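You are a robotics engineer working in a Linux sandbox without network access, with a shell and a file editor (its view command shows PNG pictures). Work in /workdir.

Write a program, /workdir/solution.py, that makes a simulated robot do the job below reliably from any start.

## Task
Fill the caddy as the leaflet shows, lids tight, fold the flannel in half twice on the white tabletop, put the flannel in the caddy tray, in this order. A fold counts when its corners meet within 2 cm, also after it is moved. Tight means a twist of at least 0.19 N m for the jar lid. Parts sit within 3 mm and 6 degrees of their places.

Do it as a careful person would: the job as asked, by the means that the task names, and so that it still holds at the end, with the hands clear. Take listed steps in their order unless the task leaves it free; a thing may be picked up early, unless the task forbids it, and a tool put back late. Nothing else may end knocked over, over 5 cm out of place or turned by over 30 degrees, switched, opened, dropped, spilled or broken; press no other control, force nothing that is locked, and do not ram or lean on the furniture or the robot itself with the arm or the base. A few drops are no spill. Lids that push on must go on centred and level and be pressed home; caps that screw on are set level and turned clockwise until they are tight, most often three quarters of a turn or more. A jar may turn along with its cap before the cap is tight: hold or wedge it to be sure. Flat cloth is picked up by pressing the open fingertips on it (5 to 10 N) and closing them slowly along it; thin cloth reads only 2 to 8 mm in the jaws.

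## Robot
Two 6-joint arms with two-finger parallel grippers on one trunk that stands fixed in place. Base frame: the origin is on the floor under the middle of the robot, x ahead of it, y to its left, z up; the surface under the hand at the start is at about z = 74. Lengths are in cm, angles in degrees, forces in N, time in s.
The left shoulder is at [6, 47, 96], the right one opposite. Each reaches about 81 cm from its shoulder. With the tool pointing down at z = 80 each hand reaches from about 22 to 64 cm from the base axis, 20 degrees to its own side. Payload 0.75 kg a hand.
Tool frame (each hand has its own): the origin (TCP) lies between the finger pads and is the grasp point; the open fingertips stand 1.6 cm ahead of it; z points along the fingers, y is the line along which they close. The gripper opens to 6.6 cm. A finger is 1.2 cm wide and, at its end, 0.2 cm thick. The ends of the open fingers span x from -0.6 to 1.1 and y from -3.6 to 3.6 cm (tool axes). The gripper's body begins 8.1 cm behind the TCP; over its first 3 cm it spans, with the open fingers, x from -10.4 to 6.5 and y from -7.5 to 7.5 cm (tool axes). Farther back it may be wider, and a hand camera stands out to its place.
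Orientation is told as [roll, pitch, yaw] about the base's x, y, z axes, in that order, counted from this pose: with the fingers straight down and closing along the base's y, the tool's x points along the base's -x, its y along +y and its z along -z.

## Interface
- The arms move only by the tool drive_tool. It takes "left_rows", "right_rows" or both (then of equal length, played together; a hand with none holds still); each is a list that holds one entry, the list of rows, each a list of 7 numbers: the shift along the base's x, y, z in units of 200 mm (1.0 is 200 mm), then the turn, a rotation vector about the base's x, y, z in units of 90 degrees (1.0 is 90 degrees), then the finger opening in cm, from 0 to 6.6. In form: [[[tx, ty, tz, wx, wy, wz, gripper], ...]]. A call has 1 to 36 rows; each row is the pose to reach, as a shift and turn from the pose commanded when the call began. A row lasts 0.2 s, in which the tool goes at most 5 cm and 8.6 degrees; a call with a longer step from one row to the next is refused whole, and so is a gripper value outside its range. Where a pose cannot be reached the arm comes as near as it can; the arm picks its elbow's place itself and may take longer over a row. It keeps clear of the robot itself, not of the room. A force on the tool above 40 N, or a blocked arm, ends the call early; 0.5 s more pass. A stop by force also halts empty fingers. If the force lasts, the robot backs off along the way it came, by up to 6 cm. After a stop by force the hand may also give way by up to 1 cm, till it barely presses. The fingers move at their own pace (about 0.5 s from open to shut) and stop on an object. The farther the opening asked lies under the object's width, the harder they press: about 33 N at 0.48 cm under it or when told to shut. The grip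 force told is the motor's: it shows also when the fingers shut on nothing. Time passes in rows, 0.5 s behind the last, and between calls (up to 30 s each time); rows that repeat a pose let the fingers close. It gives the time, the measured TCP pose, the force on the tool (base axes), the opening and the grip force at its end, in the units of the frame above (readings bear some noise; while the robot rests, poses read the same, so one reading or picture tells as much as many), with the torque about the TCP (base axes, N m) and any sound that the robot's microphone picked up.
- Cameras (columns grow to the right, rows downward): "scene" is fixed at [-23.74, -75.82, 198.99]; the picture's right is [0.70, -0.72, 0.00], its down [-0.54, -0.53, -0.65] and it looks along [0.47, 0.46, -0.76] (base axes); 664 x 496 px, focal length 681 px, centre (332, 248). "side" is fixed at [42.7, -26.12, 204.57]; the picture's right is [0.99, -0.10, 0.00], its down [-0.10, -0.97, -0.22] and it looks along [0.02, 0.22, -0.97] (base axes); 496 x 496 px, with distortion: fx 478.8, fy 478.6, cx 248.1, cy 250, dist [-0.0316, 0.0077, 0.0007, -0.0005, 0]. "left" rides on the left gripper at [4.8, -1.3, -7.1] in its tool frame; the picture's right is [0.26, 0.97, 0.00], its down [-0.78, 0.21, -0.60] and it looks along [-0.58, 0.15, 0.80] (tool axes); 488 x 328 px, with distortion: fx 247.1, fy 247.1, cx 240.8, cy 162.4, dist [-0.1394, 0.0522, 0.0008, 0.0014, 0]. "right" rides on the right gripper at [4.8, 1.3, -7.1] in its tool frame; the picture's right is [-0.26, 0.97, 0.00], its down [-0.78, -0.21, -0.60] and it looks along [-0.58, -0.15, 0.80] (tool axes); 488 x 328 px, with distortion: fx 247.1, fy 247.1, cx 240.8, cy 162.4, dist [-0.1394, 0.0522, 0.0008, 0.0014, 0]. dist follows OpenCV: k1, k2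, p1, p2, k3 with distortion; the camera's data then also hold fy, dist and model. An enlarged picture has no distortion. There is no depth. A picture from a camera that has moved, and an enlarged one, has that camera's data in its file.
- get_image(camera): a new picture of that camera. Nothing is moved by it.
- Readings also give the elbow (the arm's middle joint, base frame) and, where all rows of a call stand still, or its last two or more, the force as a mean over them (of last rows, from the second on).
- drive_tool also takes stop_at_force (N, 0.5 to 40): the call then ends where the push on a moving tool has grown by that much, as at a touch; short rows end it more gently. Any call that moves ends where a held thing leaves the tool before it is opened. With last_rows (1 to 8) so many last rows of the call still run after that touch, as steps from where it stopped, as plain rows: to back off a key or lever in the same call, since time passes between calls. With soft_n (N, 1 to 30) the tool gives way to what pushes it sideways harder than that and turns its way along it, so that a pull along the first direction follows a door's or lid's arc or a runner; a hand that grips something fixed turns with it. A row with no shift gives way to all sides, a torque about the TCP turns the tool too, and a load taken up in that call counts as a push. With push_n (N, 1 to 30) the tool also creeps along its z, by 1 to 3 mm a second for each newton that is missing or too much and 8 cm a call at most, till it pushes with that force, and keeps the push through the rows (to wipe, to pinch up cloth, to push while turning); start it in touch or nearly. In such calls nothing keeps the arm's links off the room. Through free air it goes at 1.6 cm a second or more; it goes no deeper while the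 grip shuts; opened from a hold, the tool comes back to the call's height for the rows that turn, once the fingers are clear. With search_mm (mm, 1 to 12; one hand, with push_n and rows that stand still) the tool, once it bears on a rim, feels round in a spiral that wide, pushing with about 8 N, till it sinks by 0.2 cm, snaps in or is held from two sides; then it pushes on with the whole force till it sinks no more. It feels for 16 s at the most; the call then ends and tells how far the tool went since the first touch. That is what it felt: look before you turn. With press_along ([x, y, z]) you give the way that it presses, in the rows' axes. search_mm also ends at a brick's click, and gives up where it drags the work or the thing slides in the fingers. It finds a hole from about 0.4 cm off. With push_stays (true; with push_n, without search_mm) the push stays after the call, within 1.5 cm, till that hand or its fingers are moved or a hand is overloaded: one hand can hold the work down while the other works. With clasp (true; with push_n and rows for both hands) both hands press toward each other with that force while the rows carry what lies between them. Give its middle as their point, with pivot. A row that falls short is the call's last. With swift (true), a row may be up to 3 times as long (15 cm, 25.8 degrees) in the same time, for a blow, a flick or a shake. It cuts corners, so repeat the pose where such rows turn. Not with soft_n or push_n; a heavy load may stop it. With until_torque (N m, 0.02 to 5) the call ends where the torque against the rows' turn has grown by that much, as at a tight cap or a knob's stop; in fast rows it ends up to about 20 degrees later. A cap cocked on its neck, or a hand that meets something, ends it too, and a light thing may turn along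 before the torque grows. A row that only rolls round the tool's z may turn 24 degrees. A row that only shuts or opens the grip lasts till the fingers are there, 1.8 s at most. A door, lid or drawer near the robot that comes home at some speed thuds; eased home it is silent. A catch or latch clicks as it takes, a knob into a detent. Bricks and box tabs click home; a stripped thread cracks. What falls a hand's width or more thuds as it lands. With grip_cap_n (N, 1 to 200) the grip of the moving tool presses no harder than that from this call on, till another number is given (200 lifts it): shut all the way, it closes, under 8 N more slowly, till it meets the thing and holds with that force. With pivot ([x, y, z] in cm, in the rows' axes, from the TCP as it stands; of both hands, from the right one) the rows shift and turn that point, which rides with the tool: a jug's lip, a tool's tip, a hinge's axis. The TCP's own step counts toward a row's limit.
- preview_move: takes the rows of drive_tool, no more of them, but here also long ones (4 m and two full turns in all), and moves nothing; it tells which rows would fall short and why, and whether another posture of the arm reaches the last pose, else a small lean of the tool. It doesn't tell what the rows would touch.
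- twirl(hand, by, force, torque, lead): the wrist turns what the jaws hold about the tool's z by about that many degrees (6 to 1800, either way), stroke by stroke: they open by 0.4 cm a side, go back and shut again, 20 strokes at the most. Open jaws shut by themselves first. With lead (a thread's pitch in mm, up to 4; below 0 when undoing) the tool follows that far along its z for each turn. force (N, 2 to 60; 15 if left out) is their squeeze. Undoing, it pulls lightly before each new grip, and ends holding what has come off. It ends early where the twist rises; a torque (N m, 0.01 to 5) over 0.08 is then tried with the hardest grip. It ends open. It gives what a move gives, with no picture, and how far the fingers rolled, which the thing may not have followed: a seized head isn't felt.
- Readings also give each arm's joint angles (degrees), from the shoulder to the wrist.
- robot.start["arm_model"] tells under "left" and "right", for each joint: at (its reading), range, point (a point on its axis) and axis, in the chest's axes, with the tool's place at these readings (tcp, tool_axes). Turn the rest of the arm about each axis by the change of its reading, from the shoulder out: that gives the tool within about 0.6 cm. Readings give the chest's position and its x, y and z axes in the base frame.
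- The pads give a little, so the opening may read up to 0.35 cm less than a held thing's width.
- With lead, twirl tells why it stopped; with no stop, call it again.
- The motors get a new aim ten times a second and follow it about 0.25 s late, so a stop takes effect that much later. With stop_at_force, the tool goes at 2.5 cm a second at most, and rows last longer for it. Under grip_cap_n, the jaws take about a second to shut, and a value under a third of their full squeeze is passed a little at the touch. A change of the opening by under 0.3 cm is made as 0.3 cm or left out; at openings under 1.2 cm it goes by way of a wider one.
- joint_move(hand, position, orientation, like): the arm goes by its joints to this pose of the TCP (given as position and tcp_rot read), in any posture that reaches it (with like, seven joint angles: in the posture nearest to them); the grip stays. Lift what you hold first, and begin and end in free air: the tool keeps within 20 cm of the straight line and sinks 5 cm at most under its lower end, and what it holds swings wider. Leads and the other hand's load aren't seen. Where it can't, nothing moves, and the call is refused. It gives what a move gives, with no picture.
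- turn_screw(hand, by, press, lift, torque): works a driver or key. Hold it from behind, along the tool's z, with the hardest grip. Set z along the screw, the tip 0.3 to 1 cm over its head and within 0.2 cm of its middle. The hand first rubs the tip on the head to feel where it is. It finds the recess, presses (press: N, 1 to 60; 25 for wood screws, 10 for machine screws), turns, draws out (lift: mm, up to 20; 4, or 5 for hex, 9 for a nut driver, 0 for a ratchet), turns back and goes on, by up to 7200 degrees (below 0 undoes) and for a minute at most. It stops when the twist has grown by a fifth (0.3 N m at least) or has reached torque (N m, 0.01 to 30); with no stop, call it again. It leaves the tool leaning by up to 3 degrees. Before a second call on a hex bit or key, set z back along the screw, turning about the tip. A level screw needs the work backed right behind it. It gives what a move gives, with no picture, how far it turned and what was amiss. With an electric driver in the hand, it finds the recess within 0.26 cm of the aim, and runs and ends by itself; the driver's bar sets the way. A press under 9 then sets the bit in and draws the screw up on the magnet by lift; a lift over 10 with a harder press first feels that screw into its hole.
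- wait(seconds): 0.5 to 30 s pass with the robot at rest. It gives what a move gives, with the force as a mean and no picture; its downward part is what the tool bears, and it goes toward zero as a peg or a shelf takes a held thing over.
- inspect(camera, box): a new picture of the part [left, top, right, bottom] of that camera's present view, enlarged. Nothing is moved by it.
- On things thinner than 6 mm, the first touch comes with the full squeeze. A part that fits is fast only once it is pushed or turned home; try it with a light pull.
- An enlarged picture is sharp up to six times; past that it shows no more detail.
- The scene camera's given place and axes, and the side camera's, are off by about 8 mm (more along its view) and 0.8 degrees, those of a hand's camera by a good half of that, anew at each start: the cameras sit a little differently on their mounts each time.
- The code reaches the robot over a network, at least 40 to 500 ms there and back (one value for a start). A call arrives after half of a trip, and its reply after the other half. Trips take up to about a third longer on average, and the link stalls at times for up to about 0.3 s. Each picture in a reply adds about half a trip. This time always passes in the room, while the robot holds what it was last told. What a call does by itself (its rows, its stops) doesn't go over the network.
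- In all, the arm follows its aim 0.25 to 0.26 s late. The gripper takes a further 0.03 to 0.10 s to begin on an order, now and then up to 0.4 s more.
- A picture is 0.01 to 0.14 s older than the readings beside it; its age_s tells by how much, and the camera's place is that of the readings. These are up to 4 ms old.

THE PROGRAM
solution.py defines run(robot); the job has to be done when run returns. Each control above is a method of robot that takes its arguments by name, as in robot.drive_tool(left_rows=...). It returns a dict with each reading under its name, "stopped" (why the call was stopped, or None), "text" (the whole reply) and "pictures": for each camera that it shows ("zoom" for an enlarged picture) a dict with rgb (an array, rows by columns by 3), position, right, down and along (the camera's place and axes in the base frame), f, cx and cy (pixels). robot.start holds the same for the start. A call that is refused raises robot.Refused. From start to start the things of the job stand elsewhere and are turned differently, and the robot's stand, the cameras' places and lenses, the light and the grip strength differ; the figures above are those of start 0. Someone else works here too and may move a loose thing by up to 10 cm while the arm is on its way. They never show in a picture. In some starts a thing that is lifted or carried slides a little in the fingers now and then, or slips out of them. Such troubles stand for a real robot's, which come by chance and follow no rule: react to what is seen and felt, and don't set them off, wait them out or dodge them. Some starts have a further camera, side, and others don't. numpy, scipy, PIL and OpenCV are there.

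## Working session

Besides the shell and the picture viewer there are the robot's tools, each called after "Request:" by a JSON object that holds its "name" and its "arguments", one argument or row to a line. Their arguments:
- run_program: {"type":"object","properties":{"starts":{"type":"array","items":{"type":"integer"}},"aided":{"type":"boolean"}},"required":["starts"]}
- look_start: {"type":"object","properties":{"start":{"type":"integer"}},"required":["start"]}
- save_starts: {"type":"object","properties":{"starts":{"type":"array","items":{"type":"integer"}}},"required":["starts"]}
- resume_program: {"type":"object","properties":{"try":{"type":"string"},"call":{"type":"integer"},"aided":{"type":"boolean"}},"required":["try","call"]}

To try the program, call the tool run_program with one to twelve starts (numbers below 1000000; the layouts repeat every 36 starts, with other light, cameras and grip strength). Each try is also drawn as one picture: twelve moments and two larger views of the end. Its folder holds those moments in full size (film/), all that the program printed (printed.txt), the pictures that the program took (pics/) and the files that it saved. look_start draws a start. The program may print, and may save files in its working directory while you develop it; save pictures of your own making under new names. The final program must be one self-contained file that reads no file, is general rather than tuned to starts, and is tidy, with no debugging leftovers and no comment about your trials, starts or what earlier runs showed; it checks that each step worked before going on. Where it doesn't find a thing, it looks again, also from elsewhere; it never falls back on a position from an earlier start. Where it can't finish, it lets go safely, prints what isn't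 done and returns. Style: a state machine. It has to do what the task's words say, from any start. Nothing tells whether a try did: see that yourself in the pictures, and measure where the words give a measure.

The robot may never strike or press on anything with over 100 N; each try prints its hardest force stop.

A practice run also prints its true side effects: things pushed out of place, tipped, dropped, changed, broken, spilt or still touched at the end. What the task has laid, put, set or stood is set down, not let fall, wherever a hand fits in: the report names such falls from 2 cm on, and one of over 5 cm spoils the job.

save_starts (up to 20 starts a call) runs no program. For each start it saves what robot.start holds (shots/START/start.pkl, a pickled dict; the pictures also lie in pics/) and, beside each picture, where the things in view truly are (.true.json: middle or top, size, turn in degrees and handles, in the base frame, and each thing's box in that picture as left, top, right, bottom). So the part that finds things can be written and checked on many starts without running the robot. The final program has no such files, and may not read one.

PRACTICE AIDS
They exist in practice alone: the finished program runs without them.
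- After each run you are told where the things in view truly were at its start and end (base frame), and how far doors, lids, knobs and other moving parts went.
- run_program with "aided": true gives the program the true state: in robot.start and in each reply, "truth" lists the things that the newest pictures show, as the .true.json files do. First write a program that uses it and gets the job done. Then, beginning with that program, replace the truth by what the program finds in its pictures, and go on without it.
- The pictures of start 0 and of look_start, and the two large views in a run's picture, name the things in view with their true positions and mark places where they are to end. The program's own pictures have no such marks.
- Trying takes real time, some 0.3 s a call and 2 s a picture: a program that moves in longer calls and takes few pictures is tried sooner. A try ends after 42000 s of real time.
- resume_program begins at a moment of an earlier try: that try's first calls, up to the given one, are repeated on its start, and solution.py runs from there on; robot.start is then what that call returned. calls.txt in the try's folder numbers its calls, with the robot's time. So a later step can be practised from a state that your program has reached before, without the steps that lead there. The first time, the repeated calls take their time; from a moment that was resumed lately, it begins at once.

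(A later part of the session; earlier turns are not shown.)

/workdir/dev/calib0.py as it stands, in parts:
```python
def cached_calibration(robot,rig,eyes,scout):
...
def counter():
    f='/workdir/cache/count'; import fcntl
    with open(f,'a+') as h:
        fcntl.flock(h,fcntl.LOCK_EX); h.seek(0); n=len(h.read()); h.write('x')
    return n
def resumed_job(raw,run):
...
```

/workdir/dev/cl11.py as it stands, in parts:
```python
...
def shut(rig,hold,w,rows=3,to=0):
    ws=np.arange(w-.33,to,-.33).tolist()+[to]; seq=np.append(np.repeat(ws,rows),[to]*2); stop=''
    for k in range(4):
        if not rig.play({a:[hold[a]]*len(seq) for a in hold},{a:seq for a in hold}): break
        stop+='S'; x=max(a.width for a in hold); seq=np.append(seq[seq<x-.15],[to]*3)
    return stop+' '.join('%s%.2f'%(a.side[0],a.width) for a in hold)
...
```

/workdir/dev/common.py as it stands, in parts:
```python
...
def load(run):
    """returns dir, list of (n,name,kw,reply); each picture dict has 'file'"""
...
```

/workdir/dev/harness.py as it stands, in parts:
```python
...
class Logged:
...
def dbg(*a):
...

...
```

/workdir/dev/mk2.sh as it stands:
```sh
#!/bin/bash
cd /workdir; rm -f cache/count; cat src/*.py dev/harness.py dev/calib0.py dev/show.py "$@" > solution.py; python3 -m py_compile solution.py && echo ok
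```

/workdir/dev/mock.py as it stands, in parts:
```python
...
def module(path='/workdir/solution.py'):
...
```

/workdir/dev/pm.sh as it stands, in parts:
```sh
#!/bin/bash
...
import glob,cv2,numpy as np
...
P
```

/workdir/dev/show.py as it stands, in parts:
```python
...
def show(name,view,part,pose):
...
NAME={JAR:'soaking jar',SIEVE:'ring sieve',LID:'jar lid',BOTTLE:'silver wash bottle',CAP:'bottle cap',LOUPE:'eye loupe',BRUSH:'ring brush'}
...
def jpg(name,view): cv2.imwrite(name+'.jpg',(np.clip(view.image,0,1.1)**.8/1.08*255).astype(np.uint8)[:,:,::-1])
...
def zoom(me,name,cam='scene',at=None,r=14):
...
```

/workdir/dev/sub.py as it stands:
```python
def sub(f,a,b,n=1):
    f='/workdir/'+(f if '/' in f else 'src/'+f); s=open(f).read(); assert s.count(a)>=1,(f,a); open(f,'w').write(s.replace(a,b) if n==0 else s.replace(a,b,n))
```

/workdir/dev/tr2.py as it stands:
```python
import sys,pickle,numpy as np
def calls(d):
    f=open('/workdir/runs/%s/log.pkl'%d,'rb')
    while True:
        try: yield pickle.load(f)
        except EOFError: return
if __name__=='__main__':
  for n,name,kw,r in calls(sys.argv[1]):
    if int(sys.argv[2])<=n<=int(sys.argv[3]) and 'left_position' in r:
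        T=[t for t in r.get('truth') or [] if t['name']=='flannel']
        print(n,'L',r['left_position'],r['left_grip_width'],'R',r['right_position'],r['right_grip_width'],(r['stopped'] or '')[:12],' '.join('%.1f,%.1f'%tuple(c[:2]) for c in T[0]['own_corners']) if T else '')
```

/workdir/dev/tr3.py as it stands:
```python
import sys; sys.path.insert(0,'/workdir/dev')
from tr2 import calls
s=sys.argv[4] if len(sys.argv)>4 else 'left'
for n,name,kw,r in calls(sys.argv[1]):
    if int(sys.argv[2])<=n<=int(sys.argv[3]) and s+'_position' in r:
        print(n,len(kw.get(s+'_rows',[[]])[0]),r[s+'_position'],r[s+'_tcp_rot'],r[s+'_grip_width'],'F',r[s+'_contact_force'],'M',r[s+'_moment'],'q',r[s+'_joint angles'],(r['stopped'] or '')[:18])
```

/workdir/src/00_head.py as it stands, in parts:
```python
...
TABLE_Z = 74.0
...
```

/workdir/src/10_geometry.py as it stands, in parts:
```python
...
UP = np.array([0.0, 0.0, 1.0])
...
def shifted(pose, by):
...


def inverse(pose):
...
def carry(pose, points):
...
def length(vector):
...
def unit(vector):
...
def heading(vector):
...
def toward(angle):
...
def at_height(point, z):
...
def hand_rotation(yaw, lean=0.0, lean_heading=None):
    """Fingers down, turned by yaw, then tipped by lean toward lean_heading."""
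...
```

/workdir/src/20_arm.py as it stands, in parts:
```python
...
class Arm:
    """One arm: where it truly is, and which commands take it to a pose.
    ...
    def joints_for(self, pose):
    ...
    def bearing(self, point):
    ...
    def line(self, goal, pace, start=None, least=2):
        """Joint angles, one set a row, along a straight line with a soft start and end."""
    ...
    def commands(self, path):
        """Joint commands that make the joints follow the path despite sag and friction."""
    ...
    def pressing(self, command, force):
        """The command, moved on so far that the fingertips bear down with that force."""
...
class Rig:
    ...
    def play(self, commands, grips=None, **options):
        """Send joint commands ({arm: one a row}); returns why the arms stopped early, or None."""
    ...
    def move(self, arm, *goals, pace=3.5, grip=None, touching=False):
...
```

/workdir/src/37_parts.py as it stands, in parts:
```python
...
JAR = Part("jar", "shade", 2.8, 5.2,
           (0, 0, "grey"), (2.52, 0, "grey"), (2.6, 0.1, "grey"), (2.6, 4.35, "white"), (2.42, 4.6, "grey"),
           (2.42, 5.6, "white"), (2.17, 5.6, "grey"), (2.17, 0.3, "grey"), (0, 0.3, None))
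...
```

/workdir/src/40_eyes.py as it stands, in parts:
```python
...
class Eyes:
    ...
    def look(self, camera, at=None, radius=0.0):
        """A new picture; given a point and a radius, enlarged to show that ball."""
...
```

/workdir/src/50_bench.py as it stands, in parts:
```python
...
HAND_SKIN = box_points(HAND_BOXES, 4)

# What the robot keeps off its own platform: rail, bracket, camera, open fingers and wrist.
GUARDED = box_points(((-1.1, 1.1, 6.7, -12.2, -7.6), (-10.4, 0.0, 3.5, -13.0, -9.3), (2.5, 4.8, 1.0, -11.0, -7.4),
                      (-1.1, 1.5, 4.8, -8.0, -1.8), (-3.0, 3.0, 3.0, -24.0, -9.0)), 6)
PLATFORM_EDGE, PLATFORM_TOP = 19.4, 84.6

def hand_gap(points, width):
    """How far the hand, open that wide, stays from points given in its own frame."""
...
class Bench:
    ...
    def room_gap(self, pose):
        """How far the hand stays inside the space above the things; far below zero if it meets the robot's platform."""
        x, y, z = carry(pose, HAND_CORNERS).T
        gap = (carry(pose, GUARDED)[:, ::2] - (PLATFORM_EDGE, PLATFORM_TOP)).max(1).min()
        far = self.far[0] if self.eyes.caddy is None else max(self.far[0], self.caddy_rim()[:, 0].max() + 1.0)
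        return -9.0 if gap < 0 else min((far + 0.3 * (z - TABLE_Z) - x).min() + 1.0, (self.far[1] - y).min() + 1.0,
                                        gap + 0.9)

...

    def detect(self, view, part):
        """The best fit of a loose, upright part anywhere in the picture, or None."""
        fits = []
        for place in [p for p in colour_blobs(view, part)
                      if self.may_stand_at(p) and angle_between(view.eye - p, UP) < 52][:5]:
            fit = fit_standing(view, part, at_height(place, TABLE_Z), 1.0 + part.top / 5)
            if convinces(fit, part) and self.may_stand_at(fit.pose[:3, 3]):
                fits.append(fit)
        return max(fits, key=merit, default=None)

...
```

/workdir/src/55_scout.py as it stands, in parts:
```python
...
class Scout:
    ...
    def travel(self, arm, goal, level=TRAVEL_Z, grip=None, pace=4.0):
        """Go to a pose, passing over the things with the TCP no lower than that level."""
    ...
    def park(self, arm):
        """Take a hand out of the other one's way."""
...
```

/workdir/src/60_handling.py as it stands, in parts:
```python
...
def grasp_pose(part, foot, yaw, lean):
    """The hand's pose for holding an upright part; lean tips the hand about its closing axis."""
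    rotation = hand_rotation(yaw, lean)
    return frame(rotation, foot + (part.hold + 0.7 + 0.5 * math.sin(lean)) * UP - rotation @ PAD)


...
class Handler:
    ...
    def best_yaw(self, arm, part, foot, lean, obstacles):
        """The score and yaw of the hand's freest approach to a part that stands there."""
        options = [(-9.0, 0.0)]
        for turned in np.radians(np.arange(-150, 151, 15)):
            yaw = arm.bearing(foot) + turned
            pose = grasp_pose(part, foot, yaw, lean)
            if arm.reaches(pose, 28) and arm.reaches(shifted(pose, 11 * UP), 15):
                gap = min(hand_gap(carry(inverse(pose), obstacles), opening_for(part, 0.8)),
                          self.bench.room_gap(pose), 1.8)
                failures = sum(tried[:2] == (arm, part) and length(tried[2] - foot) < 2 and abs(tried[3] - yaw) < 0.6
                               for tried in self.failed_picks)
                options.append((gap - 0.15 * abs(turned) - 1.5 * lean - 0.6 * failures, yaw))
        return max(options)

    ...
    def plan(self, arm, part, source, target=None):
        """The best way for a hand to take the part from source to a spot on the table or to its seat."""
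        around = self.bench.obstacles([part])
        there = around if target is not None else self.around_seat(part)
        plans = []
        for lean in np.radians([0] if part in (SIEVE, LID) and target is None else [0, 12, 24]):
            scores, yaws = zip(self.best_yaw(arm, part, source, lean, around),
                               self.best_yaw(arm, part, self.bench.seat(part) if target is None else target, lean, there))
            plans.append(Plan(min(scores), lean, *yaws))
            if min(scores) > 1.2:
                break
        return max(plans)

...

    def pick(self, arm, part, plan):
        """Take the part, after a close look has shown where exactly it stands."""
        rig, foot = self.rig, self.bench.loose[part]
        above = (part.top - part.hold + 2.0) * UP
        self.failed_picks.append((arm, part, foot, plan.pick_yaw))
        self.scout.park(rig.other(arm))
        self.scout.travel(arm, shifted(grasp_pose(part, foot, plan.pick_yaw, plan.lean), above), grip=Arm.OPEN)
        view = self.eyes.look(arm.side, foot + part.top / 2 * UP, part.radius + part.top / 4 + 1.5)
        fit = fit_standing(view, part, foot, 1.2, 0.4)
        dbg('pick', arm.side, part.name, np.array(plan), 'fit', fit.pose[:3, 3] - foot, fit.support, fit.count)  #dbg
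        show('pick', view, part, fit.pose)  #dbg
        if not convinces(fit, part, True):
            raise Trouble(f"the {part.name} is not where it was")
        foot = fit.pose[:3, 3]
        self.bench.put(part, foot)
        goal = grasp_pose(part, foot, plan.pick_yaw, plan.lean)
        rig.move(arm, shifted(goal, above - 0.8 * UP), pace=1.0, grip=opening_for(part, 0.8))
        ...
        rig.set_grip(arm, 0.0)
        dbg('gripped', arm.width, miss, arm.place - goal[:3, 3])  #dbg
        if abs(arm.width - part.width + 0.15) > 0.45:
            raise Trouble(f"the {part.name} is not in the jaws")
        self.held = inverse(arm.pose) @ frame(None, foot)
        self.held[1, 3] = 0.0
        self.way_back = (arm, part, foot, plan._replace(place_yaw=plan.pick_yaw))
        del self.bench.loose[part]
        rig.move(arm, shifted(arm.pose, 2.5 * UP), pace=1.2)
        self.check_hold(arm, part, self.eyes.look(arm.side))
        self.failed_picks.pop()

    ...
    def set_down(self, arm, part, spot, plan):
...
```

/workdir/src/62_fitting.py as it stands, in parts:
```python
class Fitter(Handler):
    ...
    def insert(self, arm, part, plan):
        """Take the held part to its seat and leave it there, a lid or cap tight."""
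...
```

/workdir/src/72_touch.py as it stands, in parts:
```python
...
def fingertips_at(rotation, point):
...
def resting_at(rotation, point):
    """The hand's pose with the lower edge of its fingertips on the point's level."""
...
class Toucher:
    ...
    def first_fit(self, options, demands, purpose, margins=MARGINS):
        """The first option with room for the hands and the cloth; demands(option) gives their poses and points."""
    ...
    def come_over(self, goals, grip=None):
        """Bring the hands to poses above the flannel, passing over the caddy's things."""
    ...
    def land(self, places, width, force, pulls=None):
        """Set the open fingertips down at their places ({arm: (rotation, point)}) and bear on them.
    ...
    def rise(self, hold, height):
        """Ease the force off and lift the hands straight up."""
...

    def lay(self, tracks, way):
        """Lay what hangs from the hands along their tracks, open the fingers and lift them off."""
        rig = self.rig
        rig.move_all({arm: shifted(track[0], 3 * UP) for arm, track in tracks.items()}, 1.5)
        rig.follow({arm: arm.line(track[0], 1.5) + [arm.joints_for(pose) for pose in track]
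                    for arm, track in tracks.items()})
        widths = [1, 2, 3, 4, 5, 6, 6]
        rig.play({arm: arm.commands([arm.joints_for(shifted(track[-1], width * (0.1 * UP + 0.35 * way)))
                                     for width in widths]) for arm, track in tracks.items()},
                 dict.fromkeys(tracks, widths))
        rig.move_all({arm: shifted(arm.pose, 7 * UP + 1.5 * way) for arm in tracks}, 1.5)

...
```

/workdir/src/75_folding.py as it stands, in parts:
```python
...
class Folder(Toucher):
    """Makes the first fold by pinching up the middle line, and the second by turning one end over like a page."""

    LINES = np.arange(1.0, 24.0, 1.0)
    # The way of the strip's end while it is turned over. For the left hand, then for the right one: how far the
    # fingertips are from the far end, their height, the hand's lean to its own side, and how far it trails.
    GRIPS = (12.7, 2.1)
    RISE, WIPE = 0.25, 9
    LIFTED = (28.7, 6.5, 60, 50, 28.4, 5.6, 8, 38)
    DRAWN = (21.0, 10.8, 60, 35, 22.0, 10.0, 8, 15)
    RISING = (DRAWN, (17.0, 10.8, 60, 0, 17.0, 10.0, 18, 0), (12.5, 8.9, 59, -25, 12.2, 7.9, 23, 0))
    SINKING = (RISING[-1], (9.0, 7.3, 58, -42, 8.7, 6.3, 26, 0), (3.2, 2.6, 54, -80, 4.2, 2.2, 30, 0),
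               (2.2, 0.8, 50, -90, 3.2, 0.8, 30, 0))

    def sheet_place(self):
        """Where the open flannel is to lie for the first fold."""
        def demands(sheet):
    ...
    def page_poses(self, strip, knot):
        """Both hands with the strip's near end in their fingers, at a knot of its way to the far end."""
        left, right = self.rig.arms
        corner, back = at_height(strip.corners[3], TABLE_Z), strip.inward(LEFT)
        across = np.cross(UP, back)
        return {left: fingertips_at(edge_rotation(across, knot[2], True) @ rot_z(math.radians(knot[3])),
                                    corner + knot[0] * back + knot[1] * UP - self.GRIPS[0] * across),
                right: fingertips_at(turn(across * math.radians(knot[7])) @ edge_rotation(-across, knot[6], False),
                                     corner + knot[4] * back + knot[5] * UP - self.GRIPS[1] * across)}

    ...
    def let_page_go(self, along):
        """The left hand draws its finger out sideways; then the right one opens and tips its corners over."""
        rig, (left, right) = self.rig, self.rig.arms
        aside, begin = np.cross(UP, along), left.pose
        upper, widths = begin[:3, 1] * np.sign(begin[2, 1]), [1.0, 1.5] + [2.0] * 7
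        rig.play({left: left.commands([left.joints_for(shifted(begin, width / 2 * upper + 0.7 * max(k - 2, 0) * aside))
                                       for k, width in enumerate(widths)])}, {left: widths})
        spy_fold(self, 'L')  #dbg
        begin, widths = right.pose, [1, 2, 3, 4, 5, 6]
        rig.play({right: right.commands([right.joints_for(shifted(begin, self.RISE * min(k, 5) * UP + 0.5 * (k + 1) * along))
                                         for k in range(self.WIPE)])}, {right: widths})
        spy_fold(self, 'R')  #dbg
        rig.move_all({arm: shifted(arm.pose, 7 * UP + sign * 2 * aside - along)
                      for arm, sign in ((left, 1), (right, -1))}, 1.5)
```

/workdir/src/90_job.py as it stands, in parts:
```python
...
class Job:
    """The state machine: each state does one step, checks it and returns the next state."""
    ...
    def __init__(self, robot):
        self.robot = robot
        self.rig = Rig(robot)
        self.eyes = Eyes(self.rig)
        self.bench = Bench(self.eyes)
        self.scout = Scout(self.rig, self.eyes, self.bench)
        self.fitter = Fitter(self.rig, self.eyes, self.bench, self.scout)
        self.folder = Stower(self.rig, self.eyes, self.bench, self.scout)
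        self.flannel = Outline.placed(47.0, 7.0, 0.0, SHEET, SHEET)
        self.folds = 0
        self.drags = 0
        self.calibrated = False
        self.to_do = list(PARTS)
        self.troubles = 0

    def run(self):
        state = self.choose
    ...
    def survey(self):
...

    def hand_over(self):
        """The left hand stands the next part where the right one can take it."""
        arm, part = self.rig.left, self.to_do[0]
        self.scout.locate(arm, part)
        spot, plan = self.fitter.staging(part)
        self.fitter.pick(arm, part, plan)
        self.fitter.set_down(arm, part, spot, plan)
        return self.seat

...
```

View /workdir/view/m.png

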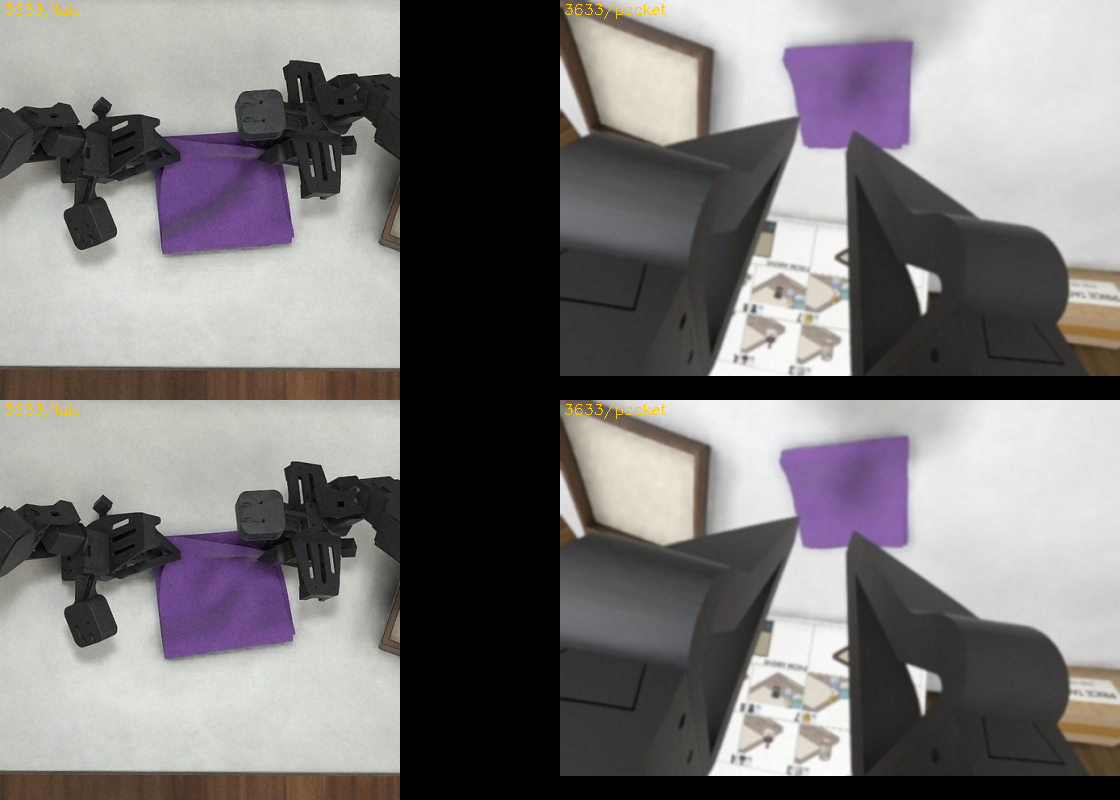

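```bash
cd /workdir && python3 - <<'E'
import sys; sys.path.insert(0,'dev')
from sub import sub
f='src/75_folding.py'
sub(f,'- self.GRIPS[0] * across','- 12.5 * across')
sub(f,'- self.GRIPS[1] * across','- 2.4 * across')
sub(f,'''    GRIPS = (12.7, 2.1)
    RISE, WIPE = 0.25, 9
''','')
sub(f,'''        rig.play({right: right.commands([right.joints_for(shifted(begin, self.RISE * min(k, 5) * UP + 0.5 * (k + 1) * along))
                                         for k in range(self.WIPE)])}, {right: widths})
''','''        poses = [shifted(begin, 0.25 * min(k, 5) * UP + 0.5 * (k + 1) * along) for k in range(9)]
        rig.play({right: right.commands([right.joints_for(pose) for pose in poses])}, {right: widths})
''')
E
ls runs/127_start3602 | head -20; head -c 2500 runs/127_start3602/debug.txt; cat dev/tq18.py; dev/pm.sh 330 3 127_start3602/001_pick_jar.jpg 127_start3602/002_hold_jar.jpg 127_start3602/003_hold_jar.jpg 127_start3602/004_*.jpg 127_start3602/005_*.jpg 127_start3602/006_*.jpg
```

```text
001_pick_jar.jpg
001_pick_jar.pk
002_hold_jar.jpg
002_hold_jar.pk
003_hold_jar.jpg
003_hold_jar.pk
004_pick_jar.jpg
004_pick_jar.pk
005_trouble_.jpg
005_trouble_.pk
006_trouble_.jpg
006_trouble_.pk
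007_trouble_.jpg
007_trouble_.pk
008_trouble_.jpg
008_trouble_.pk
009_trouble_.jpg
009_trouble_.pk
010_trouble_.jpg
010_trouble_.pk
caddy_view 0.94 203 [ 48.03 -29.25  -8.91] [0.05 0.03 0.22]
calib right [ 42.65 -32.38  94.76] 0.94 180 0.16 [ 49.98 -27.85  -8.94]
calib right [ 40.27 -41.    91.85] 0.91 397 0.71 [ 49.9  -27.57  -8.14]
calib right [ 50.94 -33.77 103.2 ] 0.98 158 1.19 [ 49.86 -27.34  -7.5 ]
calib right [ 45.83 -33.34  89.72] 0.96 265 1.2 [ 49.87 -27.31  -7.44]
calib right [ 49.82 -39.09 102.61] 0.91 148 1.2 [ 49.88 -27.3   -7.42]
calib right [ 46.47 -35.71  89.35] 0.98 213 1.47 [ 49.89 -27.3   -7.31]
calib right [ 46.47 -17.23  99.14] 0.93 187 1.48 [ 49.9  -27.3   -7.32]
calib right [ 38.86 -29.67  93.66] 0.97 133 1.55 [ 49.9  -27.3   -7.28]
calib left [46.83 -3.2  94.11] 0.82 303 1.5 [ 49.86 -27.22  -7.11]
calib left [ 24.11 -13.82 104.37] 0.92 190 1.46 [ 49.77 -27.03  -6.81]
calib left [ 30.75 -17.58  97.68] 0.94 159 1.45 [ 49.74 -26.97  -6.7 ]
calib left [45.07  3.6  99.06] 0.89 181 1.43 [ 49.72 -26.93  -6.63]
calib left [47.65 -6.51 96.22] 0.95 142 1.45 [ 49.7  -26.89  -6.6 ]
calib left [47.84 -6.3  96.22] 0.95 142 1.45 [ 49.71 -26.9   -6.62]
calib left [47.9  -6.29 96.27] 0.95 143 1.46 [ 49.7  -26.88  -6.61]
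calib left [ 44.78  12.33 104.81] 0.92 176 1.45 [ 49.68 -26.84  -6.53]
survey right 27 -5 {'jar': 7.9}
survey right 42 -5 {'jar': 7.9, 'cap': 7.5}
survey left 27 18 {'jar': 9.7, 'cap': 7.7, 'bottle': 6.2, 'loupe': 6.6}
survey left 30 42 {'jar': 9.7, 'cap': 7.7, 'bottle': 6.6, 'loupe': 6.6, 'sieve': 7.8, 'lid': 9.2, 'brush': 6.7}
survey left 41 36 {'jar': 9.7, 'cap': 7.7, 'bottle': 9.4, 'loupe': 6.6, 'sieve': 7.8, 'lid': 9.4, 'brush': 6.7}
survey left 53 33 {'jar': 9.7, 'cap': 7.7, 'bottle': 9.4, 'loupe': 6.6, 'sieve': 7.8, 'lid': 9.4, 'brush': 6.7}
pick left jar [ 1.8   0.   -0.83 -1.16] fit [-0.09 -0.04  0.05] 0.75 141
gripped 5.07 0.09 [ 0.05 -0.15  0.07]
hold jar 5.07 [ 0.12 -0.04 -0.17 -0.61 -2.78] [0.02 0.01 0.02 0.35 0.25] 0.63 93
hold jar 5.07 [ 0.01  0.   -0.01 -0.09 -0.21] [0.02 0.02 0.03 0.36 0.25] 0.51 74
set_down 0.44 [-4.4 11.2 12.9]
survey right 27 -5 {}
survey right 42 -5 {'cap': 7.5}
survey left 27 18 {'cap': 7.6, 'jar': 6.4, 'bottle': 6.5, 'loupe': 6.6}
survey left 30 42 {'cap': 7.6, 'jar': 6.4, 'bottle': 6.6, 'loupe': 6.6, 'sieve': 8.9, 'lid': 9.2, 'brush': 6.7}
survey left 41 36 {'cap': 7.6, 'jar': 6.4, 'bottle': 9.5, 'loupe': 6.6, 'sieve': 8.9, 'lid': 9.4, 'brush': 6.7}
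survey left 53 33 {'cap': 7.6, 'jar': 6.4, 'bottle': 9.5, 'loupe': 6.6, 'sieve': 8.9, 'lid': 9.4, 'brush': 6.7}
pick right jar [1.8  0.   1.17 0.29] fit [-0.22  1.22 -0.13] 0.2import sys,json,glob; sys.path.insert(0,'/workdir/dev')
from mock import *
S=module(); S.dbg=lambda *a:None
def truth(n):
    f=(glob.glob(f'/workdir/shots/{n}/*scene*.true.json')+glob.glob(f'/workdir/shots/{n}/*/*scene*.true.json'))[0]; return {t['name']:t for t in json.load(open(f))['things']}
for n in range(36):
    m=Mock(S); J=S.Job(m); T=truth(n); c=T['caddy']; J.eyes.caddy=S.table_pose(*c['centre'][:2],c['yaw']); s=''
    for p in S.PARTS:
        if S.NAME[p] in T: J.bench.put(p,np.array(T[S.NAME[p]]['centre']))
        else: s+=' ?'+p.name
    for p in S.PARTS:
        if p not in J.bench.loose: continue
        foot=J.bench.loose[p]; R=J.fitter.plan(J.rig.right,p,foot).score
        seat=max(J.fitter.best_yaw(J.rig.right,p,J.bench.seat(p),l,J.fitter.around_seat(p))[0] for l in np.radians([0,12,24]))
        L=max(J.fitter.best_yaw(J.rig.left,p,foot,l,J.bench.obstacles([p]))[0] for l in np.radians([0,12,24]))
        if max(R,L)<.6 or seat<.4: s+=' %s(%.0f,%.0f) L%.1f R%.1f seat%.1f'%(p.name,*foot[:2],L,R,seat)
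        del J.bench.loose[p]; J.bench.seated.append(p)
    if s: print(n,s)
```

View /workdir/view/m.png

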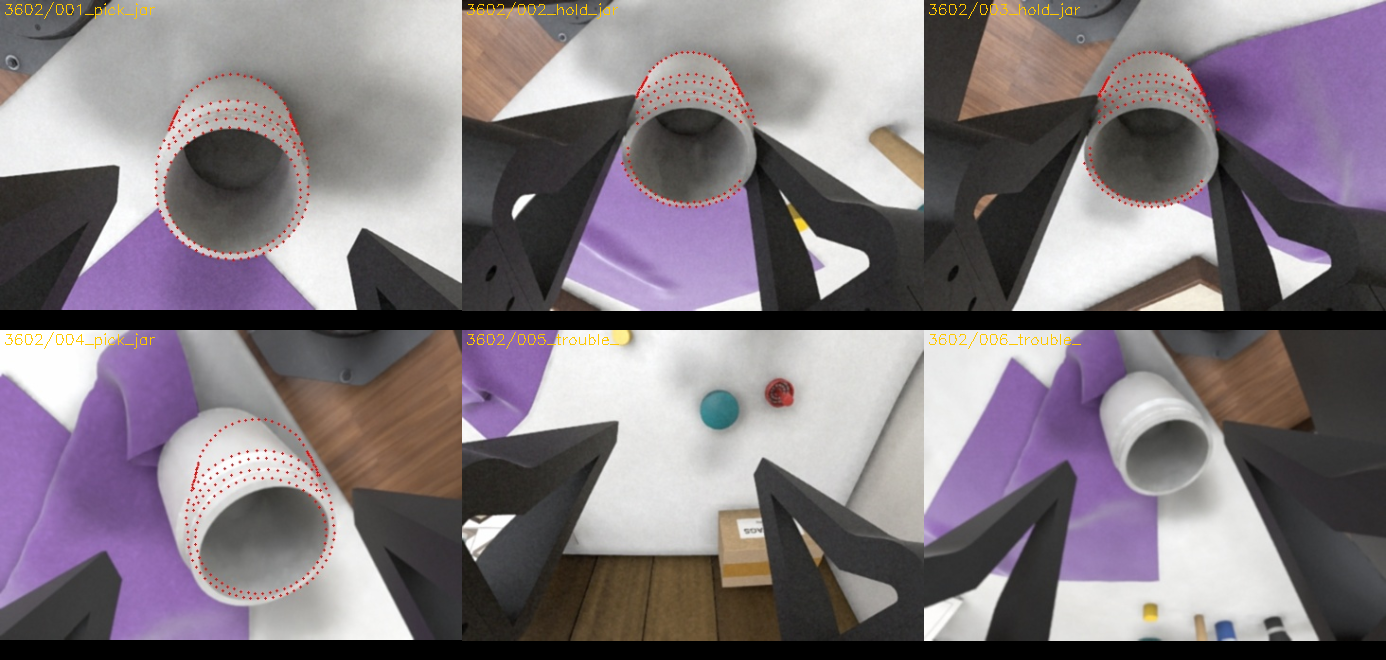

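```bash
cd /workdir && cat > dev/tq19.py <<'E'
import sys,json,glob; sys.path.insert(0,'/workdir/dev')
from mock import *
S=module()
def truth(n):
    f=(glob.glob(f'/workdir/shots/{n}/*scene*.true.json')+glob.glob(f'/workdir/shots/{n}/*/*scene*.true.json'))[0]; return {t['name']:t for t in json.load(open(f))['things']}
import cv2
for n in list(range(40))+[3602,3613,3614]:
    T=truth(n); C=np.array(T['flannel']['own_corners']); s=''
    for p in S.PARTS:
        if S.NAME[p] in T:
            c=T[S.NAME[p]]['centre']; d=-cv2.pointPolygonTest(C[:,:2].astype(np.float32),tuple(c[:2]),True)
            if d<p.radius+.5: s+=' %s edge %.1f corner %.1f z%.2f tilt %s;'%(p.name,d-p.radius,np.linalg.norm(C[:,:2]-c[:2],axis=1).min()-p.radius,c[2]-p.top/2-74,T[S.NAME[p]].get('tilt'))
    if s or C[:,2].max()>74.5: print(n,s,C[:,2].max())
E
python3 dev/tq19.py; ls -d runs/*_start2 | tr '\n' ' '
```

```text
2  jar edge -0.3 corner -0.3 z-0.00 tilt 0; 74.4
13  75.6
18  75.0
28  cap edge 0.4 corner 1.5 z0.05 tilt 0; 74.3
38  jar edge -0.3 corner -0.3 z-0.00 tilt 0; 74.4
3602  jar edge -0.3 corner -0.3 z-0.00 tilt 0; 74.4
3613  75.6
runs/045_start2 runs/046_start2 
```

```bash
cd /workdir && python3 - <<'E'
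import sys; sys.path.insert(0,'dev')
from sub import sub
f='src/50_bench.py'
sub(f,'''        gap = (carry(pose, GUARDED)[:, ::2] - (PLATFORM_EDGE, PLATFORM_TOP)).max(1).min()
''','''        guarded = carry(pose, GUARDED)
        gap = min((guarded[:, ::2] - (PLATFORM_EDGE, PLATFORM_TOP)).max(1).min(),
                  *(length((guarded - arm.kin.shoulder)[:, :2]).min() - WAIST_RADIUS for arm in self.eyes.rig.arms))
''')
sub(f,'''PLATFORM_EDGE, PLATFORM_TOP = 19.4, 84.6''','''PLATFORM_EDGE, PLATFORM_TOP, WAIST_RADIUS = 19.4, 84.6, 10.0''')
sub(f,'''# What the robot keeps off its own platform:''','''# What the robot keeps off its own platform and waist joints:''')
sub(f,'''far below zero if it meets the robot's platform."""''','''far below zero if it meets the robot."""''')
sub(f,'''    def detect(self, view, part):''','''    def cloth_under(self, part):
        """The flannel's middle if the part's foot reaches onto the flannel as charted, else None."""
        count, labels, stats, _ = cv2.connectedComponentsWithStats(self.cloth.astype(np.uint8))
        if count < 2:
            return None
        box = cv2.minAreaRect(self.grid[labels == 1 + stats[1:, cv2.CC_STAT_AREA].argmax(), :2].astype(np.float32))
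        inside = cv2.pointPolygonTest(cv2.boxPoints(box), self.loose[part][:2].tolist(), True)
        dbg('UNDER', part.name, -inside - part.radius)  #dbg
        return at_height(box[0], TABLE_Z) if inside > -part.radius - 0.2 else None

    def detect(self, view, part):''')
f='src/60_handling.py'
sub(f,'0.5 * math.sin(lean))','0.5 * math.sin(abs(lean)))')
sub(f,'- 1.5 * lean -','- 1.5 * abs(lean) -')
sub(f,'else [0, 12, 24]):','else [0, 12, -12, 24]):')
sub(f,'''    def pick(self, arm, part, plan):
        """Take the part, after''','''    def grip(self, arm, part, plan):
        """Close the fingers on the part, after''')
sub(f,'''        rig.move(arm, shifted(arm.pose, 2.5 * UP), pace=1.2)
        self.check_hold''','''
    def lift(self, arm, part):
        self.rig.move(arm, shifted(arm.pose, 2.5 * UP), pace=1.2)
        self.check_hold''')
f='src/72_touch.py'
sub(f,'''    def lay(self, tracks, way):''','''    def strip_off(self, arm, middle):
        """Draw the part in a hand off the flannel, which the other hand holds back in case it clings."""
        other, way = self.rig.other(arm), unit(at_height(arm.place, TABLE_Z) - middle)
        places = [(hand_rotation(other.bearing(middle) + twist, math.radians(10), heading(way)), middle - back * way)
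                  for back in (0, 4, 8) for twist in np.radians([0, -45, 45, -90, 90])]
        places = [place for place in places
                  if hand_gap(carry(inverse(resting_at(*place)) @ arm.pose, HAND_SKIN), Arm.OPEN) > 4.0]
        place = self.first_fit(places, lambda place: ({other: [resting_at(*place)]}, []), "hold the flannel back")
        self.scout.travel(other, shifted(resting_at(*place), 5 * UP))
        hold, _ = self.land({other: place}, 4.0, 16.0)
        self.rig.move(arm, shifted(arm.pose, 0.6 * UP), shifted(arm.pose, 1.5 * UP + 4 * way), pace=0.6, touching=True)
        spy_strip(self, arm)  #dbg
        self.rise(hold, 5.0)
        self.scout.park(other)

    def lay(self, tracks, way):''')
f='src/90_job.py'
sub(f,'''        self.fitter.pick(arm, part, plan)
        self.fitter.set_down(arm, part, spot, plan)
''','''        self.pick(arm, part, plan)
        self.fitter.set_down(arm, part, spot, plan)
''')
sub(f,'''        self.fitter.pick(arm, part, plan)
''','''        self.pick(arm, part, plan)
''')
sub(f,'''    def hand_over(self):''','''    def pick(self, arm, part, plan):
        flannel = None if part in self.lifted else self.bench.cloth_under(part)
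        self.fitter.grip(arm, part, plan)
        if flannel is not None:
            self.folder.strip_off(arm, flannel)
        self.fitter.lift(arm, part)
        self.lifted.add(part)

    def hand_over(self):''')
sub(f,'''        self.troubles = 0

    def run''','''        self.lifted = set()
        self.troubles = 0

    def run''')
open('dev/show.py','a').write('''def spy_strip(me,arm):
    jpg('strip',me.eyes.look(arm.side)); T=getattr(me.rig.robot,'truth',{})
    dbg('STRIP',arm.force,arm.place,T.get('flannel',{}).get('own_corners'))
''')
E
sed -i 's/\[0,12,24\]/[0,12,-12,24]/g' dev/tq18.py; dev/mk2.sh dev/exp36.py; python3 dev/tq18.py; cat > dev/exp83.py <<'E'
def main(robot):
    robot=Logged(robot); job=Job(robot); cached_calibration(robot,job.rig,job.eyes,job.scout); job.calibrated=True
    job.survey(); job.hand_over(); job.scout.park(job.rig.left)
E
dev/mk2.sh dev/exp83.py
```

```text
ok
ok
```

Request:
{"name": "run_program", "arguments": {
  "starts": [3602],
  "aided": true
}}

```text
start 3602: the program ran to its end; ended at 34 s after 25 calls; force stops 0; side effects: soak jar is still touched; picture: runs/136_start3602/film.png
truly, at the start (base frame, cm): caddy middle [49.0, -27.3, 75.5], turned -7.0 degrees; soaking jar middle [29.2, 21.6, 76.8], turned -34.0 degrees; ring sieve middle [51.7, 45.2, 76.3], turned 97.0 degrees; silver wash bottle middle [38.8, 37.7, 78.5], turned 160.0 degrees; eye loupe middle [31.7, 42.3, 76.2], turned -136.0 degrees; ring brush middle [40.4, 31.8, 78.5], turned -93.0 degrees; jar lid middle [54.3, 36.7, 74.7], turned -100.0 degrees; bottle cap middle [44.9, 23.0, 75.0], turned 52.0 degrees; flannel middle [45.9, 6.4, 74.2], its own corners [[29.5, 19.3, 74.4], [32.6, -9.2, 74.2], [62.1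, -6.4, 74.1], [59.3, 22.1, 74.1]], 97% lying open; white tabletop top [56.2, 7.5, 74.0], turned -90.0 degrees; caddy tray top [49.6, -22.8, 74.8], turned -7.0 degrees
truly, at the end (base frame, cm): caddy middle [49.0, -27.3, 75.5], turned -7.0 degrees; soaking jar middle [29.2, 21.5, 76.8], turned -34.0 degrees; ring sieve middle [51.7, 45.2, 76.3], turned 97.0 degrees; silver wash bottle middle [38.8, 37.7, 78.5], turned 160.0 degrees; eye loupe middle [31.7, 42.3, 76.2], turned -136.0 degrees; ring brush middle [40.4, 31.8, 78.5], turned -93.0 degrees; jar lid middle [54.3, 36.7, 74.7], turned -100.0 degrees; bottle cap middle [44.9, 23.0, 75.0], turned 52.0 degrees; flannel middle [45.8, 6.4, 74.2], its own corners [[29.5, 19.1, 74.4], [32.6, -9.2, 74.2], [62.1, -6.4, 74.1], [59.2, 22.3, 74.1]], 97% lying open; white tabletop top [56.2, 7.5, 74.0], turned -90.0 degrees; caddy tray top [49.6, -22.8, 74.8], turned -7.0 degrees
```

```bash
cd /workdir && grep -vE '^(survey|calib)' runs/136_start3602/debug.txt | cut -c1-250
```

```text
UNDER jar 0.01
pick left jar [ 1.8   0.   -0.83 -1.16] fit [-0.08 -0.01  0.03] 0.77 144
gripped 5.07 0.14 [ 0.06 -0.19  0.03]
CRASH    ~~~~^^^^^^^
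  File "solution.py", line 2492, in main
    job.survey(); job.hand_over(); job.scout.park(job.rig.left)
                  ~~~~~~~~~~~~~^^
  File "solution.py", line 2244, in hand_over
    self.pick(arm, part, plan)
    ~~~~~~~~~^^^^^^^^^^^^^^^^^
  File "solution.py", line 2235, in pick
    self.folder.strip_off(arm, flannel)
    ~~~~~~~~~~~~~~~~~~~~~^^^^^^^^^^^^^^
  File "solution.py", line 1843, in strip_off
    place = self.first_fit(places, lambda place: ({other: [resting_at(*place)]}, []), "hold the flannel back")
  File "solution.py", line 1713, in first_fit
    raise Trouble(f"there is no room to {purpose}")
<run_path>.Trouble: there is no room to hold the flannel back
```

```bash
cd /workdir && python3 - <<'E'
import sys; sys.path.insert(0,'dev')
from sub import sub
sub('src/50_bench.py','-part.radius - 0.2 else','-part.radius - self.STEP else')
f='src/72_touch.py'
sub(f,'''        places = [(hand_rotation(other.bearing(middle) + twist, math.radians(10), heading(way)), middle - back * way)
                  for back in (0, 4, 8) for twist in np.radians([0, -45, 45, -90, 90])]
''','''        outward = other.bearing(middle)
        places = [(hand_rotation(outward + twist, math.radians(15), outward), middle - back * toward(outward))
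                  for back in (0, 3, 6, 9) for twist in np.radians([0, -30, 30])]
''')
E
dev/mk2.sh dev/exp83.py
```

```text
ok
```

Request:
{"name": "run_program", "arguments": {
  "starts": [3602],
  "aided": true
}}

```text
start 3602: the program ran to its end; ended at 73 s after 44 calls; force stops 0; side effects: none; picture: runs/137_start3602/film.png
truly, at the start (base frame, cm): caddy middle [49.0, -27.3, 75.5], turned -7.0 degrees; soaking jar middle [29.2, 21.6, 76.8], turned -34.0 degrees; ring sieve middle [51.7, 45.2, 76.3], turned 97.0 degrees; silver wash bottle middle [38.8, 37.7, 78.5], turned 160.0 degrees; eye loupe middle [31.7, 42.3, 76.2], turned -136.0 degrees; ring brush middle [40.4, 31.8, 78.5], turned -93.0 degrees; jar lid middle [54.3, 36.7, 74.7], turned -100.0 degrees; bottle cap middle [44.9, 23.0, 75.0], turned 52.0 degrees; flannel middle [45.9, 6.4, 74.2], its own corners [[29.5, 19.3, 74.4], [32.6, -9.2, 74.2], [62.1, -6.4, 74.1], [59.3, 22.1, 74.1]], 97% lying open; white tabletop top [56.2, 7.5, 74.0], turned -90.0 degrees; caddy tray top [49.6, -22.8, 74.8], turned -7.0 degrees
truly, at the end (base frame, cm): caddy middle [49.0, -27.3, 75.5], turned -7.0 degrees; soaking jar middle [26.5, 0.3, 77.5], turned -57.0 degrees; ring sieve middle [51.7, 45.2, 76.3], turned 97.0 degrees; silver wash bottle middle [38.8, 37.7, 78.5], turned 160.0 degrees; eye loupe middle [31.7, 42.3, 76.2], turned -136.0 degrees; ring brush middle [40.4, 31.8, 78.5], turned -93.0 degrees; jar lid middle [54.3, 36.7, 74.7], turned -100.0 degrees; bottle cap middle [43.2, 26.4, 75.0], turned 7.0 degrees; flannel middle [36.4, 3.8, 74.5], its own corners [[25.4, -2.2, 75.3], [26.7, -5.1, 74.2], [55.9, -0.7, 74.1], [35.3, 20.3, 74.1]], 60%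 lying open; white tabletop top [56.2, 7.5, 74.0], turned -90.0 degrees; caddy tray top [49.6, -22.8, 74.8], turned -7.0 degrees
```

```bash
cd /workdir && grep -vE '^(survey|calib)' runs/137_start3602/debug.txt | cut -c1-250
```

```text
UNDER jar -0.08
pick left jar [ 1.8   0.   -0.83 -1.16] fit [-0.05  0.    0.04] 0.77 146
gripped 5.07 0.08 [ 0.1  -0.03 -0.07]
STRIP [ 8.1 -9.4 -5.7] [26.54 23.77 80.03] [[26.9, 21.5, 76.1], [31.4, -7.3, 74.3], [61.2, -5.7, 74.1], [55.3, 23.6, 74.1]]
hold jar 5.07 [ 0.04 -0.01 -0.03 -0.09 -0.32] [0.02 0.01 0.02 0.34 0.31] 0.65 95
hold jar 5.07 [-0.02 -0.01  0.02 -0.29  0.39] [0.02 0.02 0.03 0.43 0.33] 0.49 71
set_down 0.29 [-0.6  4.1 14.2]
```

```bash
cd /workdir && python3 dev/tr3.py 137_start3602 29 36 right | cut -c1-100;  python3 dev/tr3.py 137_start3602 31 37 left | cut -c1-100; dev/pm.sh 330 3 137_start3602/strip.jpg; grep -n "" runs/137_start3602/calls.txt | sed -n 24,36p | cut -c1-80; cat runs/046_start2/printed.txt | tail -3; grep -hE "TRUE|TROUBLE" runs/046_start2/debug.txt | head -3 | cut -c1-200
```

```text
29 3 [44.72, 3.31, 76.14] [0.7, -13.0, 50.3] 4.0 F [-4.4, -5.8, -1.9] M [-0.07, -0.06, -0.02] q [52.
30 7 [44.85, 3.41, 75.83] [0.5, -13.4, 50.9] 4.0 F [-8.9, -12.3, 10.6] M [0.16, -0.16, 0.04] q [52.3
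31 4 [44.84, 3.38, 75.83] [0.5, -13.4, 50.9] 4.0 F [0.5, 2.1, 13.3] M [0.07, 0.01, 0.0] q [52.3, 66.
32 0 [44.75, 3.44, 75.81] [0.5, -13.4, 51.0] 4.06 F [1.7, 3.2, 15.2] M [0.09, -0.07, 0.01] q [52.4, 
34 8 [44.82, 3.4, 80.83] [0.6, -13.4, 51.1] 4.0 F [0.7, 1.1, -5.4] M [0.22, -0.1, -0.01] q [52.3, 62
35 20 [27.09, -50.07, 101.6] [0.2, 2.3, -10.3] 4.0 F [0.0, 1.0, -5.0] M [0.05, -0.2, -0.04] q [-8.5,
36 0 [27.08, -50.1, 101.68] [0.2, 2.3, -10.2] 4.0 F [1.1, 0.6, -5.5] M [0.04, -0.23, -0.05] q [-8.6,
31 0 [29.23, 20.85, 78.33] [2.0, -1.4, -54.5] 5.07 F [-1.7, 2.3, 3.3] M [-0.14, -0.01, 0.0] q [49.5,
32 11 [26.53, 23.16, 79.99] [2.1, -2.5, -54.2] 5.07 F [8.1, -9.4, -5.7] M [0.04, 0.06, 0.1] q [50.4,
34 0 [26.37, 23.36, 79.88] [2.1, -2.2, -54.3] 5.07 F [3.9, -4.8, -4.7] M [-0.18, -0.07, 0.03] q [50.
35 0 [26.3, 23.41, 79.89] [2.1, -2.1, -54.3] 5.07 F [2.4, -4.1, -3.7] M [-0.12, -0.07, 0.02] q [50.5
36 3 [26.17, 23.66, 82.19] [2.2, -2.0, -54.4] 5.07 F [-0.2, 0.1, -8.0] M [-0.1, -0.17, -0.09] q [50.
24:24 36.7 s drive_tool
25:25 37.7 s drive_tool
26:26 38.8 s drive_tool
27:27 40.0 s drive_tool
28:28 41.3 s drive_tool
29:29 42.6 s drive_tool
30:30 44.6 s drive_tool
31:31 46.1 s drive_tool
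32:32 49.0 s drive_tool
33:33 49.1 s get_image
34:34 51.5 s drive_tool
35:35 56.2 s drive_tool
36:36 57.5 s drive_tool
```

```bash
cd /workdir && cat > dev/exp84.py <<'E'
def main(raw):
    robot,job=resumed_job(raw,'137_start3602'); rig=job.rig; L,R=rig.arms; F=job.folder; L.grip=0.0; v=counter()
    R.lag=R.pressing(R.q+R.lag,16)-R.q
    def spy(s):
        jpg(s,job.eyes.look('left')); T=robot.truth; C=np.array(T['flannel']['own_corners']); dbg('>',s,L.force,R.force,R.width,C[0]-T['soaking jar']['centre'],C[2])
    way=unit(at_height(L.place-R.place,0)); spy('begin')
    hold={R:R.pressing(R.q+R.lag,-8)}; F.shut(hold); spy('shut')
    rig.move(L,shifted(L.pose,0.8*UP),pace=.6,touching=True); P=L.pose
    for k in range(1,7):
        stop=rig.play({L:L.commands(L.line(shifted(P,1.3*k*way),.6))}); spy('pull%d'%k)
        T=robot.truth
        if stop or length((np.array(T['flannel']['own_corners'][0])-T['soaking jar']['centre'])[:2])>2.8 or length(L.force)>32: break
    F.play({R:[hold[R]]*8},{R:np.linspace(1,5,6)}); F.rise(hold,5); spy('end'); jpg('R',job.eyes.look('right'))
E
dev/mk2.sh dev/exp84.py
```

```text
ok
```

Request:
{"name": "resume_program", "arguments": {
  "try": "137_start3602",
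  "call": 31,
  "aided": true
}}

```text
start 3602: the program ran to its end; ended at 68 s after 16 calls; force stops 0; side effects: soak jar is still touched; picture: runs/138_start3602/film.png
truly, at the start (base frame, cm): caddy middle [49.0, -27.3, 75.5], turned -7.0 degrees; soaking jar middle [29.2, 21.6, 76.8], turned -34.0 degrees; ring sieve middle [51.7, 45.2, 76.3], turned 97.0 degrees; silver wash bottle middle [38.8, 37.7, 78.5], turned 160.0 degrees; eye loupe middle [31.7, 42.3, 76.2], turned -136.0 degrees; ring brush middle [40.4, 31.8, 78.5], turned -93.0 degrees; jar lid middle [54.3, 36.7, 74.7], turned -100.0 degrees; bottle cap middle [44.9, 23.0, 75.0], turned 52.0 degrees; flannel middle [45.9, 6.4, 74.2], its own corners [[29.5, 19.3, 74.4], [32.6, -9.2, 74.2], [62.1, -6.4, 74.1], [59.3, 22.1, 74.1]], 97% lying open; white tabletop top [56.2, 7.5, 74.0], turned -90.0 degrees; caddy tray top [49.6, -22.8, 74.8], turned -7.0 degrees
truly, at the end (base frame, cm): caddy middle [49.0, -27.3, 75.5], turned -7.0 degrees; soaking jar middle [26.5, 25.3, 77.3], turned -34.0 degrees; ring sieve middle [51.7, 45.2, 76.3], turned 97.0 degrees; silver wash bottle middle [38.8, 37.7, 78.5], turned 160.0 degrees; eye loupe middle [31.7, 42.3, 76.2], turned -136.0 degrees; ring brush middle [40.4, 31.8, 78.5], turned -93.0 degrees; jar lid middle [54.3, 36.7, 74.7], turned -100.0 degrees; bottle cap middle [45.0, 23.1, 75.0], turned 53.0 degrees; flannel middle [43.0, 7.9, 74.2], its own corners [[27.2, 22.5, 75.4], [29.7, -6.6, 74.3], [58.4, -6.4, 74.1], [56.4, 22.8, 74.1]], 92% lying open; white tabletop top [56.2, 7.5, 74.0], turned -90.0 degrees; caddy tray top [49.6, -22.8, 74.8], turned -7.0 degrees; leaflet middle [75.7, -15.6, 87.3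], turned -90.0 degrees
```

```bash
cd /workdir && cat runs/138_start3602/debug.txt | cut -c1-250
```

```text
> begin [-1.7  2.2  2.8] [ 0.6  1.7 13.2] 4.0 [ 0.3 -2.4 -2.4] [62.1 -6.5 74.1]
> shut [-1.12  1.46  2.63] [ 0.15  1.08 10.8 ] 0.2 [ 0.2 -2.4 -2.4] [57.5 -7.6 74.1]
> pull1 [ 6.3 -7.4 -5. ] [-0.3  0.1 10.6] 0.2 [ 0.2 -2.3 -2.5] [57.5 -7.6 74.1]
> pull2 [ 8.1 -8.1 -4.4] [-0.2  0.7 11.7] 0.2 [ 0.4 -2.4 -2.4] [57.7 -7.4 74.1]
> pull3 [ 7.6 -9.8 -4.5] [1.5 6.  9.7] 0.2 [ 0.5 -2.6 -2.2] [57.4 -7.1 74.1]
> pull4 [  7.8 -10.8  -2.1] [3.7 7.2 9.6] 0.2 [ 0.7 -2.8 -1.9] [57.  -6.8 74.1]
> end [ 5.  -5.4  1.6] [ 7.7 10.8 -4.3] 4.98 [ 0.7 -2.8 -1.9] [58.4 -6.4 74.1]
```

```bash
cd /workdir && cat > dev/exp85.py <<'E'
def main(robot):
    robot=Logged(robot); job=Job(robot); cached_calibration(robot,job.rig,job.eyes,job.scout); job.calibrated=True
    job.survey(); rig=job.rig; L,R=rig.arms; F=job.folder
    foot=job.bench.loose[JAR]; mid=job.bench.cloth_under(JAR); way=unit(mid-foot); wall=foot+JAR.radius*way
    def spy(s):
        jpg(s,job.eyes.look('left')); T=robot.truth; C=np.array(T['flannel']['own_corners']); j=T['soaking jar']; dbg('>',s,L.width,C[0]-j['centre'],j['centre'],j.get('tilt'),length(C[0]-L.tip))
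    rot=hand_rotation(heading(way),math.radians(-10)); spot=wall+6*way
    F.come_over({L:resting_at(rot,spot+8*UP)},4.0); hold,_=F.land({L:(rot,spot+.1*UP)},4.0,7.0); F.shut(hold); spy('pinch')
    for a in (30,60,80): rig.move(L,fingertips_at(rot,wall+5.9*(math.cos(math.radians(a))*way+math.sin(math.radians(a))*UP)),pace=1.0)
    spy('arc'); P=L.pose
    for k in range(1,7): rig.move(L,shifted(P,1.5*k*UP),pace=.8); spy('up%d'%k)
    zoom(F,'z',at=foot+5*UP,r=20); jpg('s',job.eyes.look('scene',foot+5*UP,20))
E
dev/mk2.sh dev/exp85.py
```

```text
ok
```

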